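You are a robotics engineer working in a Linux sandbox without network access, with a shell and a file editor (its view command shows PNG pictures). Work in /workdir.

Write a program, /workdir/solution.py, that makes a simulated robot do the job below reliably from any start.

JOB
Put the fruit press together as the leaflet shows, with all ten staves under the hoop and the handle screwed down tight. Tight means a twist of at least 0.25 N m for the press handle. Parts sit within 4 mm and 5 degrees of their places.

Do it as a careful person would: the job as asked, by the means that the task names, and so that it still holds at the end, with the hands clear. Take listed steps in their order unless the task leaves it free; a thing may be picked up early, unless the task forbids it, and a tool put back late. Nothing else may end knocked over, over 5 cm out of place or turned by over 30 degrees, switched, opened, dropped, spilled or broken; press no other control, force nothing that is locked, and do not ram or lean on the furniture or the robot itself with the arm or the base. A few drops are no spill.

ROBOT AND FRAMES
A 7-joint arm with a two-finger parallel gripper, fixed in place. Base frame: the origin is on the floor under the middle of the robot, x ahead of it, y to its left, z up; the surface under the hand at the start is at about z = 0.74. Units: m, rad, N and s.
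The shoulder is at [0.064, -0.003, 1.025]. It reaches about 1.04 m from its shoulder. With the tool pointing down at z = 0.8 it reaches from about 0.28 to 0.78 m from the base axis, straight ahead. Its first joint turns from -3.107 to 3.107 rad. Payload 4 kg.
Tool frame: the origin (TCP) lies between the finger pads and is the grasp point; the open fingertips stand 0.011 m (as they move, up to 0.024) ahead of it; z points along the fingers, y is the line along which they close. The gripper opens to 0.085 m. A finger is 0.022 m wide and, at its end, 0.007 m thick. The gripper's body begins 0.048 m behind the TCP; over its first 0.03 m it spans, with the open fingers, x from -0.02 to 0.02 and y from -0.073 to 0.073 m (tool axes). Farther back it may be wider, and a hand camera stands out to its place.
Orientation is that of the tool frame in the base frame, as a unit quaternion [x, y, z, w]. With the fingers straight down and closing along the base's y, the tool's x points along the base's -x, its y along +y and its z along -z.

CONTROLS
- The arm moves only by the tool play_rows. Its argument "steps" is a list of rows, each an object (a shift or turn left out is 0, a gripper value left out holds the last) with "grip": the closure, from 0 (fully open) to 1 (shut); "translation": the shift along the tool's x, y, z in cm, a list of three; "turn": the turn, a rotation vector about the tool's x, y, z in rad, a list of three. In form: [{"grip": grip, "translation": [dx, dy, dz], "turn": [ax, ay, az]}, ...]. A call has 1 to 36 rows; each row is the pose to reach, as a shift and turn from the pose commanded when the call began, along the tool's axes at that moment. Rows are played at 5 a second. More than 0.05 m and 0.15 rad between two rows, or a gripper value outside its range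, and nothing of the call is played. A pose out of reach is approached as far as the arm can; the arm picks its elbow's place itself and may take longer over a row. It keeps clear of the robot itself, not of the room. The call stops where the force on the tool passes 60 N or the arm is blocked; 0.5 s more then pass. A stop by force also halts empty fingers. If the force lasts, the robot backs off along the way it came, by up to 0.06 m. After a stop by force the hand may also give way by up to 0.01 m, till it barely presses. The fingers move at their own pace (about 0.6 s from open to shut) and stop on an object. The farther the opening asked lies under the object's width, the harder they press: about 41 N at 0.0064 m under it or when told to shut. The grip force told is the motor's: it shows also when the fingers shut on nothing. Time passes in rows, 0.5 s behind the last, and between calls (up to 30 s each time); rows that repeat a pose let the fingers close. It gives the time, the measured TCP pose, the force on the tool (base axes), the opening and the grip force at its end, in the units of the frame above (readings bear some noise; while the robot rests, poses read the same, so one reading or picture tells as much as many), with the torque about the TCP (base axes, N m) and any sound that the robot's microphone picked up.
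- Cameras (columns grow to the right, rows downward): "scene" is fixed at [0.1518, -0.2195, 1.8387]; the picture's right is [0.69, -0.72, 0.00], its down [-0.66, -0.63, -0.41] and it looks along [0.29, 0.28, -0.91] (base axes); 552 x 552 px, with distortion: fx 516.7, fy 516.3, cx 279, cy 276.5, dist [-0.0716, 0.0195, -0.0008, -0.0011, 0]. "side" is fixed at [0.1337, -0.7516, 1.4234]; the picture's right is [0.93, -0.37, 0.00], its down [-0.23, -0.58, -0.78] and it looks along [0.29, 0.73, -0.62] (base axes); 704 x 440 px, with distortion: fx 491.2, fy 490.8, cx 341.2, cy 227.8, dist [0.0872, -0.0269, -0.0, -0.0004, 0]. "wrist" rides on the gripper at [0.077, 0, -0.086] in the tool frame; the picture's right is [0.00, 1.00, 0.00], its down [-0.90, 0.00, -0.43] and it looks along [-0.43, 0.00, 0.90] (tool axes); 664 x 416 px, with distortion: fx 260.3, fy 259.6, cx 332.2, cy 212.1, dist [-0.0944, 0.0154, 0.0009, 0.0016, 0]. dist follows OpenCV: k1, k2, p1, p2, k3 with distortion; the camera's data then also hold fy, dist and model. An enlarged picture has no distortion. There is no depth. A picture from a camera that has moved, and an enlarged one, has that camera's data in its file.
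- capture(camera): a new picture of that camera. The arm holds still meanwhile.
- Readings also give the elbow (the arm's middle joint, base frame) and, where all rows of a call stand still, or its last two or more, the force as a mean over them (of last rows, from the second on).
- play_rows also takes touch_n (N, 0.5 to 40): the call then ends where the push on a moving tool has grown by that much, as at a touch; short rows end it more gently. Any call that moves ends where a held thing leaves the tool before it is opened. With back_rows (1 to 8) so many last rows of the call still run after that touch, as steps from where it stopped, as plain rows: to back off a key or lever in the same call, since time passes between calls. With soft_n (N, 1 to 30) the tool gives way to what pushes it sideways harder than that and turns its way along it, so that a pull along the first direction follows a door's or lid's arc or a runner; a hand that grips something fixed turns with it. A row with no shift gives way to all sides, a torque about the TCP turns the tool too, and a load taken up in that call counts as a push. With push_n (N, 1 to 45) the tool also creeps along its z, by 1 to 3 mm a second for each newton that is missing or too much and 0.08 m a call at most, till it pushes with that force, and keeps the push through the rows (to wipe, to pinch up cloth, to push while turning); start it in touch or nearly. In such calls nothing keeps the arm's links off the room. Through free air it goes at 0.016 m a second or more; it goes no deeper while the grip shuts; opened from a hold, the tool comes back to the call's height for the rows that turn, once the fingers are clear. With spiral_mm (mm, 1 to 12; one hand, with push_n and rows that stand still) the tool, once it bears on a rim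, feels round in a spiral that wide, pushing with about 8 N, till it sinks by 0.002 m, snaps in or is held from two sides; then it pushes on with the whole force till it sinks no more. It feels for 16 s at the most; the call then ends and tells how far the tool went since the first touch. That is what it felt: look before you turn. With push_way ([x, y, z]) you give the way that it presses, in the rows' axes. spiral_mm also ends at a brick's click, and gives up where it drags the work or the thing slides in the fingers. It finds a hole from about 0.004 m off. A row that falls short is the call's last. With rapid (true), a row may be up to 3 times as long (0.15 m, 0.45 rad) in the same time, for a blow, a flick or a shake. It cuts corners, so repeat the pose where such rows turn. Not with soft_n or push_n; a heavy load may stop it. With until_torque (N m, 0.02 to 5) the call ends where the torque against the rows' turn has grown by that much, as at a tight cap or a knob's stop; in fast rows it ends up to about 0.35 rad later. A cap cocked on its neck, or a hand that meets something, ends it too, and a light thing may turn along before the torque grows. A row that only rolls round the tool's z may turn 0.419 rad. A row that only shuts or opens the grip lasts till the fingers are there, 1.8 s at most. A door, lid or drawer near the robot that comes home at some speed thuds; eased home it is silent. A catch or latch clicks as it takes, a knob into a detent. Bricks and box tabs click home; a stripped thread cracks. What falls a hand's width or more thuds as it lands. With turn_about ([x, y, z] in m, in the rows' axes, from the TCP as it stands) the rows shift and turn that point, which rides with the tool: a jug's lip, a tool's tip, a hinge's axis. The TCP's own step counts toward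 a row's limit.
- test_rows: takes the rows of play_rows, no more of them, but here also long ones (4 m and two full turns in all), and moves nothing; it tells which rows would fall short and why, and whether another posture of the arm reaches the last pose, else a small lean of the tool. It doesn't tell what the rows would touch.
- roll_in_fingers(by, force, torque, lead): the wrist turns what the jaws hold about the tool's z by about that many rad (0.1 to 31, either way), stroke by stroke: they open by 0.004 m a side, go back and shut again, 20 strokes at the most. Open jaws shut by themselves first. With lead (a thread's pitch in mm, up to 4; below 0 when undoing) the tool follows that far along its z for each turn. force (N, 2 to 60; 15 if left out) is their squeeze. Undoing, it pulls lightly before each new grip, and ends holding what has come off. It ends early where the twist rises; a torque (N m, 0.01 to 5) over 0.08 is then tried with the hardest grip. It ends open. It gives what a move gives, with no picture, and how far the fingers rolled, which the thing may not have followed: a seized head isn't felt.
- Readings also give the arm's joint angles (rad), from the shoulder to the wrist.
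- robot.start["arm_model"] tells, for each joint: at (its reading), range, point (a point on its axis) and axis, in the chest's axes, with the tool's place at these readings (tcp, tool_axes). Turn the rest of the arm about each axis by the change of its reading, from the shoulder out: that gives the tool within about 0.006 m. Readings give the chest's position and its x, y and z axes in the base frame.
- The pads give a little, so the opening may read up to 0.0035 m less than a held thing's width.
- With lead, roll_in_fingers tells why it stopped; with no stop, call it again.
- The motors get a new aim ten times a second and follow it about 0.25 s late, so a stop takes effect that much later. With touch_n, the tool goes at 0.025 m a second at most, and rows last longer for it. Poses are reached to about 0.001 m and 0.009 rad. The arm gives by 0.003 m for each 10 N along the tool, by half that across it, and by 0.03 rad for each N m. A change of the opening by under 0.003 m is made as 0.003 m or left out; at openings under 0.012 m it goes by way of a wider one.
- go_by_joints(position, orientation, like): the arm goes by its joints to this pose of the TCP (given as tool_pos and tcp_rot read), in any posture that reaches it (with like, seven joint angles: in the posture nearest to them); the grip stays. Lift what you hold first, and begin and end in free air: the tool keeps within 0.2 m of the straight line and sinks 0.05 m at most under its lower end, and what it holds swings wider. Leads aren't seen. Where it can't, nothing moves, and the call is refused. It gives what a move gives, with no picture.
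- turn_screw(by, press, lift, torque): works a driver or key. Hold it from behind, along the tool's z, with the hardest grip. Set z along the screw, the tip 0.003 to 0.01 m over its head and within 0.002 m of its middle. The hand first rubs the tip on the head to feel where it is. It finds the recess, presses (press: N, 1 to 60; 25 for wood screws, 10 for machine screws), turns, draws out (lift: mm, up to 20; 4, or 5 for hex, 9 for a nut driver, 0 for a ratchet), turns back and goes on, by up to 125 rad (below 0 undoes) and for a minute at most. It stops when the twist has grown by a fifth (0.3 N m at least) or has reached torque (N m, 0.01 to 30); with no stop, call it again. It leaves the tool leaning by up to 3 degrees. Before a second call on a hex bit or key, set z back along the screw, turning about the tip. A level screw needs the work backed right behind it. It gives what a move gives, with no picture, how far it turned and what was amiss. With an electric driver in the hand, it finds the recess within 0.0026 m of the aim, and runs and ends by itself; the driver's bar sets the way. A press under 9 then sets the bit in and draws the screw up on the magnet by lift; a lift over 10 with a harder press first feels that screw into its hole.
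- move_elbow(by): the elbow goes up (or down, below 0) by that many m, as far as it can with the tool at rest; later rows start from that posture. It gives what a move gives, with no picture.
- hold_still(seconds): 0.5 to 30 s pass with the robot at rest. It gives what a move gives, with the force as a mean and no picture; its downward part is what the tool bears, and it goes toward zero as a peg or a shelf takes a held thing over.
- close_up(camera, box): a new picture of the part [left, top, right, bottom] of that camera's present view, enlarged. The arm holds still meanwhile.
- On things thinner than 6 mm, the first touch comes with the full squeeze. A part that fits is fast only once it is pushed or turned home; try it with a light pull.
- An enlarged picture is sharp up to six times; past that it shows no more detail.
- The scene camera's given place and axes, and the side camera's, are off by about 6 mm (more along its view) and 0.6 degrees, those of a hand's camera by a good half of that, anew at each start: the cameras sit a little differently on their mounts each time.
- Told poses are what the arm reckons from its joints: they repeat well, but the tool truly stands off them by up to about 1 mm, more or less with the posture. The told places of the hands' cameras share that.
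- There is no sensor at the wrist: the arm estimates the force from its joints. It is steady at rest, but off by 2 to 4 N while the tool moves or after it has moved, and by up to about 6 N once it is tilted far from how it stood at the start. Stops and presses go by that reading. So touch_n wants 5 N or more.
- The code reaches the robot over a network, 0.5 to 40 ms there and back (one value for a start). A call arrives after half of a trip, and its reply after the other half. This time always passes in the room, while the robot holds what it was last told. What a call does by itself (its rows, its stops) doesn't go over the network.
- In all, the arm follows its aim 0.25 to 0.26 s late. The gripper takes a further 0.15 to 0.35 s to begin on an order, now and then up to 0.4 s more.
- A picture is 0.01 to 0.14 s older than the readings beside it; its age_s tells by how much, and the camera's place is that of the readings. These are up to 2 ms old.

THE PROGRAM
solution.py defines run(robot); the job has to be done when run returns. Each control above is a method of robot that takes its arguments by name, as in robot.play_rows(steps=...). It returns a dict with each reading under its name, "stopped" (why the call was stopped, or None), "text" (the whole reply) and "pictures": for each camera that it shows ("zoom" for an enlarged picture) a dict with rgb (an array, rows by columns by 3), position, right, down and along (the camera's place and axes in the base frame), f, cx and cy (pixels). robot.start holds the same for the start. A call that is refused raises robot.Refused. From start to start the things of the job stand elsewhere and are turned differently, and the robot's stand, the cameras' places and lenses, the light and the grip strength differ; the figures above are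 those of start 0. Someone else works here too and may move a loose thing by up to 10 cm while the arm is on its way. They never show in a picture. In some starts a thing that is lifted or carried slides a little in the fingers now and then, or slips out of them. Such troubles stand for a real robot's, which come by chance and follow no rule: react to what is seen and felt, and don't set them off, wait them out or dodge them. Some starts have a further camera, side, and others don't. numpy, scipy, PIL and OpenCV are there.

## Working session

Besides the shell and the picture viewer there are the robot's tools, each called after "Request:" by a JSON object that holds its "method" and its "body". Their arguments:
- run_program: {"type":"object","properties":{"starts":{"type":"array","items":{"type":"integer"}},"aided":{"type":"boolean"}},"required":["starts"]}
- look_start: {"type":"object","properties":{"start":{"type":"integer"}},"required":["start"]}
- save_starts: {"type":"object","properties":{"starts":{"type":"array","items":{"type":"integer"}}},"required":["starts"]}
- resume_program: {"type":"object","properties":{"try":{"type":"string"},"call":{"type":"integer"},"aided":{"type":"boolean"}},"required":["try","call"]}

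Start 0 reads:
t: 0.0
tool_pos: [0.2611, 0.2709, 1.1108]
tcp_rot: [0.0, 1.0, 0.0, 0.0]
ft_force: [0.0, 0.0, 0.0]
ft_torque: [0.0, 0.0, 0.0]
width: 0.0851
grasp_force: 0.0
joint angles: [0.927, 0.056, -0.002, 1.592, 0.0, 1.492, 2.213]
elbow: [0.0789, 0.016, 1.445]
chest position: [-0.0002, -0.0001, 1.0249]
chest axes: [[1.0, 0.0, 0.0], [0.0, 1.0, 0.0], [0.0, 0.0, 1.0]]
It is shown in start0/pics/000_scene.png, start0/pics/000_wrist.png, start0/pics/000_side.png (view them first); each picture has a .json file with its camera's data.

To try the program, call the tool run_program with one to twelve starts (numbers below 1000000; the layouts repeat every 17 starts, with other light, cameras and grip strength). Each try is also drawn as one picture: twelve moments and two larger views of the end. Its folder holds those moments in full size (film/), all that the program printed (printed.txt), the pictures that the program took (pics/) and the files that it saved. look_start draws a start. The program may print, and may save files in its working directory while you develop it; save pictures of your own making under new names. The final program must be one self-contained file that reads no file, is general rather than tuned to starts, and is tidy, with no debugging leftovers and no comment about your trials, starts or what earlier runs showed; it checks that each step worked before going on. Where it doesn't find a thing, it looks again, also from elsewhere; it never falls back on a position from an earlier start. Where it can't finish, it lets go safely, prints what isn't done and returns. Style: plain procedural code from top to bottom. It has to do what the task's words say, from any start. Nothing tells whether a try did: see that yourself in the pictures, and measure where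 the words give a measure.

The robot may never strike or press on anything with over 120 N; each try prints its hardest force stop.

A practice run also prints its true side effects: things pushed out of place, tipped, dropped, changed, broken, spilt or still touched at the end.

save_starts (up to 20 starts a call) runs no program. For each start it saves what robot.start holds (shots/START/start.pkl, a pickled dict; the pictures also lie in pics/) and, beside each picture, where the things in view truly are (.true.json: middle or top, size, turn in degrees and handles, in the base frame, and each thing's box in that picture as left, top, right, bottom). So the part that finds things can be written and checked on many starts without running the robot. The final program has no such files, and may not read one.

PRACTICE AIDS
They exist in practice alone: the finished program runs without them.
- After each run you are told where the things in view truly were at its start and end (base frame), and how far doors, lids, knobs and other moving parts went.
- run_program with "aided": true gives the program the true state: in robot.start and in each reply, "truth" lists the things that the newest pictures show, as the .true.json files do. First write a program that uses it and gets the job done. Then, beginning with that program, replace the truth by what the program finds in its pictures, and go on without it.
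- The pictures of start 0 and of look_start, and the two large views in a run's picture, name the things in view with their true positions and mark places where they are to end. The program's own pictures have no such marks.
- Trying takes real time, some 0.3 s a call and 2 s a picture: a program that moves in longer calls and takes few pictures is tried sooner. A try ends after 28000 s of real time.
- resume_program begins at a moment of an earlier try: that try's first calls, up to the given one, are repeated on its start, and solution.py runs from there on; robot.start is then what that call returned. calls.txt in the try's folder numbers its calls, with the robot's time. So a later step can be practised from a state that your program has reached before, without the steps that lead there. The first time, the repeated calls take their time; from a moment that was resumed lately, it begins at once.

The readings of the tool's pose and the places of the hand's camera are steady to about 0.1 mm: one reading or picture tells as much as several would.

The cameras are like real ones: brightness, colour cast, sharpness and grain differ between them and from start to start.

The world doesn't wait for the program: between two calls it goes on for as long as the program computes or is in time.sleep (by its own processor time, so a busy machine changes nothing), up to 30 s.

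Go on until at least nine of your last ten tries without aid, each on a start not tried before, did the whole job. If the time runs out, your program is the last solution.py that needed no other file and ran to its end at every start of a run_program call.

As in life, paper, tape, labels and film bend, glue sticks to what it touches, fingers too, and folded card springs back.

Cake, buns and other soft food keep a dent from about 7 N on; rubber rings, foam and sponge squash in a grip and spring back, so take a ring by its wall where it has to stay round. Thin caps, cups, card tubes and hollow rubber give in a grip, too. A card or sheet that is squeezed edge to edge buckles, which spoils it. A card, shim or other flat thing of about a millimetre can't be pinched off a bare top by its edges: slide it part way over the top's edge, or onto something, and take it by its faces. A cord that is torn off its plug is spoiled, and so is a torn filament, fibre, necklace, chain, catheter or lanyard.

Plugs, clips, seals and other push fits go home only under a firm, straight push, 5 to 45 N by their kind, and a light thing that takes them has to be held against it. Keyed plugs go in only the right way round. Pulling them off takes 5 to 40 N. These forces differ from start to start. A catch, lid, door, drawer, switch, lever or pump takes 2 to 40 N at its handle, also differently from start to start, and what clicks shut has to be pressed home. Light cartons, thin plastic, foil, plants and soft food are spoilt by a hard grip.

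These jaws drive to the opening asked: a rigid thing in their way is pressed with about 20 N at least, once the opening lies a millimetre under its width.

```bash
cd /workdir; ls -laR . | head -50; cat start0/pics/*.json; nproc; free -g; python3 -V; pip list 2>/dev/null
```

```text
.:
total 16
drwxr-xr-x  4 agent agent 4096 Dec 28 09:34 .
drwxr-xr-x 22 root  root  4096 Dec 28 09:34 ..
drwxr-xr-x  2 agent agent 4096 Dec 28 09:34 pics
drwxr-xr-x  3 agent agent 4096 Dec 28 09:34 start0

./pics:
total 8
drwxr-xr-x 2 agent agent 4096 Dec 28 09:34 .
drwxr-xr-x 4 agent agent 4096 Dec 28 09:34 ..

./start0:
total 12
drwxr-xr-x 3 agent agent 4096 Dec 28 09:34 .
drwxr-xr-x 4 agent agent 4096 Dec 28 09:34 ..
drwxr-xr-x 2 agent agent 4096 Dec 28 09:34 pics

./start0/pics:
total 1228
drwxr-xr-x 2 agent agent   4096 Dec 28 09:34 .
drwxr-xr-x 3 agent agent   4096 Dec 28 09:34 ..
-rw-r--r-- 1 agent agent    276 Jan  1  1970 000_scene.json
-rw-r--r-- 1 agent agent 437594 Jan  1  1970 000_scene.png
-rw-r--r-- 1 agent agent    275 Jan  1  1970 000_side.json
-rw-r--r-- 1 agent agent 429958 Jan  1  1970 000_side.png
-rw-r--r-- 1 agent agent    272 Jan  1  1970 000_wrist.json
-rw-r--r-- 1 agent agent 366057 Jan  1  1970 000_wrist.png
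{"position": [0.1518, -0.2195, 1.8387], "right": [0.691, -0.7229, 0.0], "down": [-0.6608, -0.6317, -0.4052], "along": [0.2929, 0.28, -0.9142], "f": 516.7, "cx": 279.0, "cy": 276.5, "fy": 516.3, "dist": [-0.0716, 0.0195, -0.0008, -0.0011, 0], "model": "radial", "age_s": 0.038}{"position": [0.1337, -0.7516, 1.4234], "right": [0.9272, -0.3745, 0.0], "down": [-0.2332, -0.5773, -0.7825], "along": [0.293, 0.7256, -0.6226], "f": 491.2, "cx": 341.2, "cy": 227.8, "fy": 490.8, "dist": [0.0872, -0.0269, -0.0, -0.0004, 0], "model": "radial", "age_s": 0.039}{"position": [0.1837, 0.2713, 1.1975], "right": [0.0012, 1.0, -0.0], "down": [0.9023, -0.0011, 0.4311], "along": [0.4311, -0.0004, -0.9023], "f": 260.3, "cx": 332.2, "cy": 212.1, "fy": 259.6, "dist": [-0.0944, 0.0154, 0.0009, 0.0016, 0], "model": "radial", "age_s": 0.037}2
               total        used        free      shared  buff/cache   available
Mem:               3           0           3           0           0           3
Swap:              0           0           0
Python 3.13.15
```

View /workdir/start0/pics/000_scene.png

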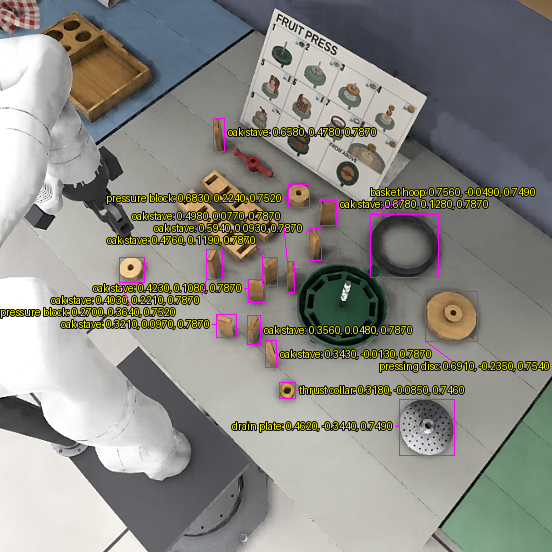

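View /workdir/start0/pics/000_wrist.png

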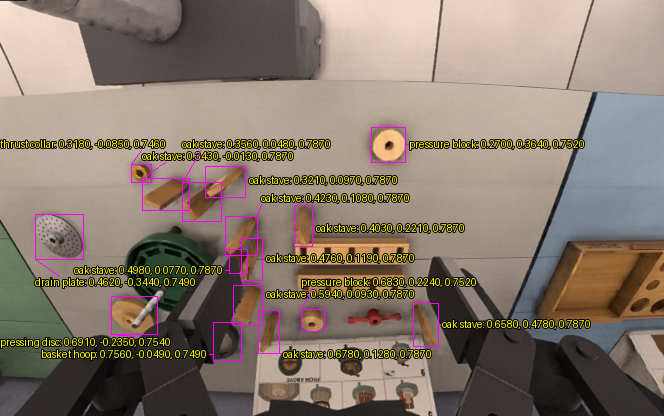

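View /workdir/start0/pics/000_side.png

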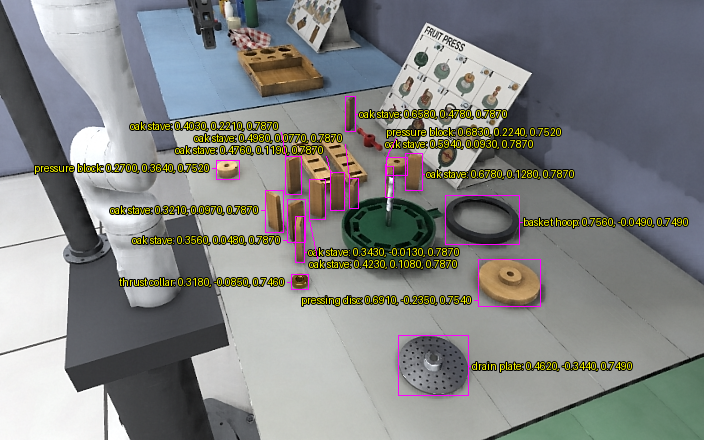

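Request:
{"method": "save_starts", "body": {"starts": [0,1,2,3,4,5,6,7,8,9,10,11,12,13,14,15,16]}}

```text
shots/0: start.pkl, pics/000_scene.true.json, pics/000_wrist.true.json, pics/000_side.true.json
shots/1: start.pkl, pics/000_scene.true.json, pics/000_wrist.true.json, pics/000_side.true.json
shots/2: start.pkl, pics/000_scene.true.json, pics/000_wrist.true.json, pics/000_side.true.json
shots/3: start.pkl, pics/000_scene.true.json, pics/000_wrist.true.json, pics/000_side.true.json
shots/4: start.pkl, pics/000_scene.true.json, pics/000_wrist.true.json, pics/000_side.true.json
shots/5: start.pkl, pics/000_scene.true.json, pics/000_wrist.true.json, pics/000_side.true.json
shots/6: start.pkl, pics/000_scene.true.json, pics/000_wrist.true.json, pics/000_side.true.json
shots/7: start.pkl, pics/000_scene.true.json, pics/000_wrist.true.json, pics/000_side.true.json
shots/8: start.pkl, pics/000_scene.true.json, pics/000_wrist.true.json, pics/000_side.true.json
shots/9: start.pkl, pics/000_scene.true.json, pics/000_wrist.true.json, pics/000_side.true.json
shots/10: start.pkl, pics/000_scene.true.json, pics/000_wrist.true.json, pics/000_side.true.json
shots/11: start.pkl, pics/000_scene.true.json, pics/000_wrist.true.json, pics/000_side.true.json
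shots/12: start.pkl, pics/000_scene.true.json, pics/000_wrist.true.json, pics/000_side.true.json
shots/13: start.pkl, pics/000_scene.true.json, pics/000_wrist.true.json, pics/000_side.true.json
shots/14: start.pkl, pics/000_scene.true.json, pics/000_wrist.true.json, pics/000_side.true.json
shots/15: start.pkl, pics/000_scene.true.json, pics/000_wrist.true.json, pics/000_side.true.json
shots/16: start.pkl, pics/000_scene.true.json, pics/000_wrist.true.json, pics/000_side.true.json
```

```bash
cd /workdir; cat > /tmp/mont.py <<'E'
import cv2,numpy as np,sys
ims=[cv2.imread(f'shots/{i}/pics/000_scene.png') for i in range(17)]
print([i.shape for i in ims])
for k in range(0,17,6):
    s=ims[k:k+6]
    s=[cv2.resize(i,(552,552)) for i in s]
    while len(s)<6: s.append(np.zeros_like(s[0]))
    cv2.imwrite(f'/tmp/m{k}.png',np.vstack([np.hstack(s[:3]),np.hstack(s[3:])]))
E
python3 /tmp/mont.py
cat > solution.py <<'E'
import numpy as np
def run(robot):
    r=robot.close_up(camera="scene", box=[235,5,430,200])
    print(r['text'])
    r=robot.close_up(camera="side", box=[370,15,540,195])
    r=robot.close_up(camera="side", box=[330,165,450,285])
    r=robot.close_up(camera="scene", box=[290,255,395,360])
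    r=robot.close_up(camera="scene", box=[170,130,300,260])
    r=robot.close_up(camera="side", box=[280,110,400,220])
    print({k:v for k,v in r['pictures']['zoom'].items() if k!='rgb'}, r['pictures']['zoom']['rgb'].shape)
    print(robot.start.get('truth'))
E
```

```text
[(552, 552, 3), (552, 552, 3), (552, 552, 3), (552, 552, 3), (552, 552, 3), (552, 552, 3), (552, 552, 3), (552, 552, 3), (552, 552, 3), (552, 552, 3), (552, 552, 3), (552, 552, 3), (552, 552, 3), (552, 552, 3), (552, 552, 3), (552, 552, 3), (552, 552, 3)]
```

Request:
{"method": "run_program", "body": {"starts": [0], "aided": true}}

```text
start 0: the program ran to its end; ended at 0 s after 6 calls; force stops 0; side effects: none; picture: runs/002_start0/film.png
truly, at the start (base frame, m): oak stave middle [0.476, 0.119, 0.787], turned -102.0 degrees; oak stave middle [0.594, 0.093, 0.787], turned 155.0 degrees; oak stave middle [0.658, 0.478, 0.787], turned -50.0 degrees; oak stave middle [0.498, 0.077, 0.787], turned 139.0 degrees; oak stave middle [0.321, 0.097, 0.787], turned -152.0 degrees; oak stave middle [0.343, -0.013, 0.787], turned -26.0 degrees; oak stave middle [0.423, 0.108, 0.787], turned -145.0 degrees; oak stave middle [0.678, 0.128, 0.787], turned 52.0 degrees; oak stave middle [0.356, 0.048, 0.787], turned 109.0 degrees; oak stave middle [0.403, 0.221, 0.787], turned 113.0 degrees; drain plate middle [0.462, -0.344, 0.749], turned 169.0 degrees; pressing disc middle [0.691, -0.235, 0.754], turned -68.0 degrees; pressure block middle [0.27, 0.364, 0.752], turned 20.0 degrees; pressure block middle [0.683, 0.224, 0.752], turned 164.0 degrees; basket hoop middle [0.756, -0.049, 0.749], turned 9.0 degrees; thrust collar middle [0.318, -0.085, 0.746], turned -91.0 degrees
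truly, at the end (base frame, m): oak stave middle [0.476, 0.119, 0.787], turned -102.0 degrees; oak stave middle [0.594, 0.093, 0.787], turned 155.0 degrees; oak stave middle [0.658, 0.478, 0.787], turned -50.0 degrees; oak stave middle [0.498, 0.077, 0.787], turned 139.0 degrees; oak stave middle [0.321, 0.097, 0.787], turned -152.0 degrees; oak stave middle [0.343, -0.013, 0.787], turned -26.0 degrees; oak stave middle [0.423, 0.108, 0.787], turned -145.0 degrees; oak stave middle [0.678, 0.128, 0.787], turned 52.0 degrees; oak stave middle [0.356, 0.048, 0.787], turned 109.0 degrees; oak stave middle [0.403, 0.221, 0.787], turned 113.0 degrees; drain plate middle [0.462, -0.344, 0.749], turned 169.0 degrees; pressing disc middle [0.691, -0.235, 0.754], turned -68.0 degrees; pressure block middle [0.27, 0.364, 0.752], turned 20.0 degrees; pressure block middle [0.683, 0.224, 0.752], turned 164.0 degrees; basket hoop middle [0.756, -0.049, 0.749], turned 9.0 degrees; thrust collar middle [0.318, -0.085, 0.746], turned -91.0 degrees
16,  1.4234]), 'right': array([ 0.9272, -0.3745,  0.    ]), 'down': array([-0.2332, -0.5773, -0.7825]), 'along': array([ 0.293 ,  0.7256, -0.6226]), 'f': 1980.6, 'cx': 356.7, 'cy': 472.8, 'age_s': 0.049} (442, 704, 3)
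[{'name': 'oak stave', 'centre': [0.476, 0.119, 0.787], 'size': [0.012, 0.032, 0.095], 'yaw': -102.0, 'tilt': 0, 'foot_top_z': [0.74, 0.835]}, {'name': 'oak stave', 'centre': [0.594, 0.093, 0.787], 'size': [0.012, 0.032, 0.095], 'yaw': 155.0, 'tilt': 0, 'foot_top_z': [0.74, 0.835]}, {'name': 'oak stave', 'centre': [0.658, 0.478, 0.787], 'size': [0.012, 0.032, 0.095], 'yaw': -50.0, 'tilt': 0, 'foot_top_z': [0.74, 0.835]}, {'name': 'oak stave', 'centre': [0.498, 0.077, 0.787], 'size': [0.012, 0.032, 0.095], 'yaw': 139.0, 'tilt': 0, 'foot_top_z': [0.74, 0.835]}, {'name': 'oak stave', 'centre': [0.321, 0.097, 0.787], 'size': [0.012, 0.032, 0.095], 'yaw': -152.0, 'tilt': 0, 'foot_top_z': [0.74, 0.835]}, {'name': 'oak stave', 'centre': [0.343, -0.013, 0.787], 'size': [0.012, 0.032, 0.095], 'yaw': -26.0, 'tilt': 0, 'foot_top_z': [0.74, 0.835]}, {'name': 'oak stave', 'centre': [0.423, 0.108, 0.787], 'size': [0.012, 0.032, 0.095], 'yaw': -145.0, 'tilt': 0, 'foot_top_z': [0.74, 0.835]}, {'name': 'oak stave', 'centre': [0.678, 0.128, 0.787], 'size': [0.012, 0.032, 0.095], 'yaw': 52.0, 'tilt': 0, 'foot_top_z': [0.74, 0.835]}, {'name': 'oak stave', 'centre': [0.356, 0.048, 0.787], 'size': [0.012, 0.032, 0.095], 'yaw': 109.0, 'tilt': 0, 'foot_top_z': [0.74, 0.835]}, {'name': 'oak stave', 'centre': [0.403, 0.221, 0.787], 'size': [0.012, 0.032, 0.095], 'yaw': 113.0, 'tilt': 0, 'foot_top_z': [0.74, 0.835]}, {'name': 'drain plate', 'centre': [0.462, -0.344, 0.749], 'size': [0.112, 0.112, 0.018], 'yaw': 169.0, 'tilt': 0, 'foot_top_z': [0.74, 0.758]}, {'name': 'pressing disc', 'centre': [0.691, -0.235, 0.754], 'size': [0.112, 0.112, 0.028], 'yaw': -68.0, 'tilt': 0, 'foot_top_z': [0.74, 0.768]}, {'name': 'pressure block', 'centre': [0.27, 0.364, 0.752], 'size': [0.052, 0.052, 0.024], 'yaw':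 20.0, 'tilt': 0, 'foot_top_z': [0.74, 0.764]}, {'name': 'pressure block', 'centre': [0.683, 0.224, 0.752], 'size': [0.052, 0.052, 0.024], 'yaw': 164.0, 'tilt': 0, 'foot_top_z': [0.74, 0.764]}, {'name': 'basket hoop', 'centre': [0.756, -0.049, 0.749], 'size': [0.158, 0.158, 0.019], 'yaw': 9.0, 'tilt': 0, 'foot_top_z': [0.74, 0.759]}, {'name': 'thrust collar', 'centre': [0.318, -0.085, 0.746], 'size': [0.032, 0.032, 0.012], 'yaw': -91.0, 'tilt': 0, 'foot_top_z': [0.74, 0.752]}]
```

```bash
cd /workdir; ls -R runs; cat runs/002_start0/printed.txt | head -30; cat runs/002_start0/calls.txt
```

```text
runs:
002_start0

runs/002_start0:
calls.txt
film
film.png
pics
printed.txt
solution.py

runs/002_start0/film:
00_0s.png
01_0s.png
02_0s.png
03_0s.png
04_0s.png
05_0s.png
06_0s.png
07_0s.png
08_0s.png
09_0s.png
10_0s.png
11_0s.png

runs/002_start0/pics:
000_scene.json
000_scene.png
000_side.json
000_side.png
000_wrist.json
000_wrist.png
001_zoom.json
001_zoom.png
002_zoom.json
002_zoom.png
003_zoom.json
003_zoom.png
004_zoom.json
004_zoom.png
005_zoom.json
005_zoom.png
006_zoom.json
006_zoom.png
2.74 times; it has an f, cx and cy of its own
{'position': array([ 0.1337, -0.7516,  1.4234]), 'right': array([ 0.9272, -0.3745,  0.    ]), 'down': array([-0.2332, -0.5773, -0.7825]), 'along': array([ 0.293 ,  0.7256, -0.6226]), 'f': 1980.6, 'cx': 356.7, 'cy': 472.8, 'age_s': 0.049} (442, 704, 3)
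[{'name': 'oak stave', 'centre': [0.476, 0.119, 0.787], 'size': [0.012, 0.032, 0.095], 'yaw': -102.0, 'tilt': 0, 'foot_top_z': [0.74, 0.835]}, {'name': 'oak stave', 'centre': [0.594, 0.093, 0.787], 'size': [0.012, 0.032, 0.095], 'yaw': 155.0, 'tilt': 0, 'foot_top_z': [0.74, 0.835]}, {'name': 'oak stave', 'centre': [0.658, 0.478, 0.787], 'size': [0.012, 0.032, 0.095], 'yaw': -50.0, 'tilt': 0, 'foot_top_z': [0.74, 0.835]}, {'name': 'oak stave', 'centre': [0.498, 0.077, 0.787], 'size': [0.012, 0.032, 0.095], 'yaw': 139.0, 'tilt': 0, 'foot_top_z': [0.74, 0.835]}, {'name': 'oak stave', 'centre': [0.321, 0.097, 0.787], 'size': [0.012, 0.032, 0.095], 'yaw': -152.0, 'tilt': 0, 'foot_top_z': [0.74, 0.835]}, {'name': 'oak stave', 'centre': [0.343, -0.013, 0.787], 'size': [0.012, 0.032, 0.095], 'yaw': -26.0, 'tilt': 0, 'foot_top_z': [0.74, 0.835]}, {'name': 'oak stave', 'centre': [0.423, 0.108, 0.787], 'size': [0.012, 0.032, 0.095], 'yaw': -145.0, 'tilt': 0, 'foot_top_z': [0.74, 0.835]}, {'name': 'oak stave', 'centre': [0.678, 0.128, 0.787], 'size': [0.012, 0.032, 0.095], 'yaw': 52.0, 'tilt': 0, 'foot_top_z': [0.74, 0.835]}, {'name': 'oak stave', 'centre': [0.356, 0.048, 0.787], 'size': [0.012, 0.032, 0.095], 'yaw': 109.0, 'tilt': 0, 'foot_top_z': [0.74, 0.835]}, {'name': 'oak stave', 'centre': [0.403, 0.221, 0.787], 'size': [0.012, 0.032, 0.095], 'yaw': 113.0, 'tilt': 0, 'foot_top_z': [0.74, 0.835]}, {'name': 'drain plate', 'centre': [0.462, -0.344, 0.749], 'size': [0.112, 0.112, 0.018], 'yaw': 169.0, 'tilt': 0, 'foot_top_z': [0.74, 0.758]}, {'name': 'pressing disc', 'centre': [0.691, -0.235, 0.754], 'size': [0.112, 0.112, 0.028], 'yaw': -68.0, 'tilt': 0, 'foot_top_z': [0.74, 0.768]}, {'name': 'pressure block', 'centre': [0.27, 0.364, 0.752], 'size': [0.052, 0.052, 0.024], 'yaw':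 20.0, 'tilt': 0, 'foot_top_z': [0.74, 0.764]}, {'name': 'pressure block', 'centre': [0.683, 0.224, 0.752], 'size': [0.052, 0.052, 0.024], 'yaw': 164.0, 'tilt': 0, 'foot_top_z': [0.74, 0.764]}, {'name': 'basket hoop', 'centre': [0.756, -0.049, 0.749], 'size': [0.158, 0.158, 0.019], 'yaw': 9.0, 'tilt': 0, 'foot_top_z': [0.74, 0.759]}, {'name': 'thrust collar', 'centre': [0.318, -0.085, 0.746], 'size': [0.032, 0.032, 0.012], 'yaw': -91.0, 'tilt': 0, 'foot_top_z': [0.74, 0.752]}]
1 0.0 s close_up
2 0.1 s close_up
3 0.1 s close_up
4 0.1 s close_up
5 0.1 s close_up
6 0.1 s close_up
```

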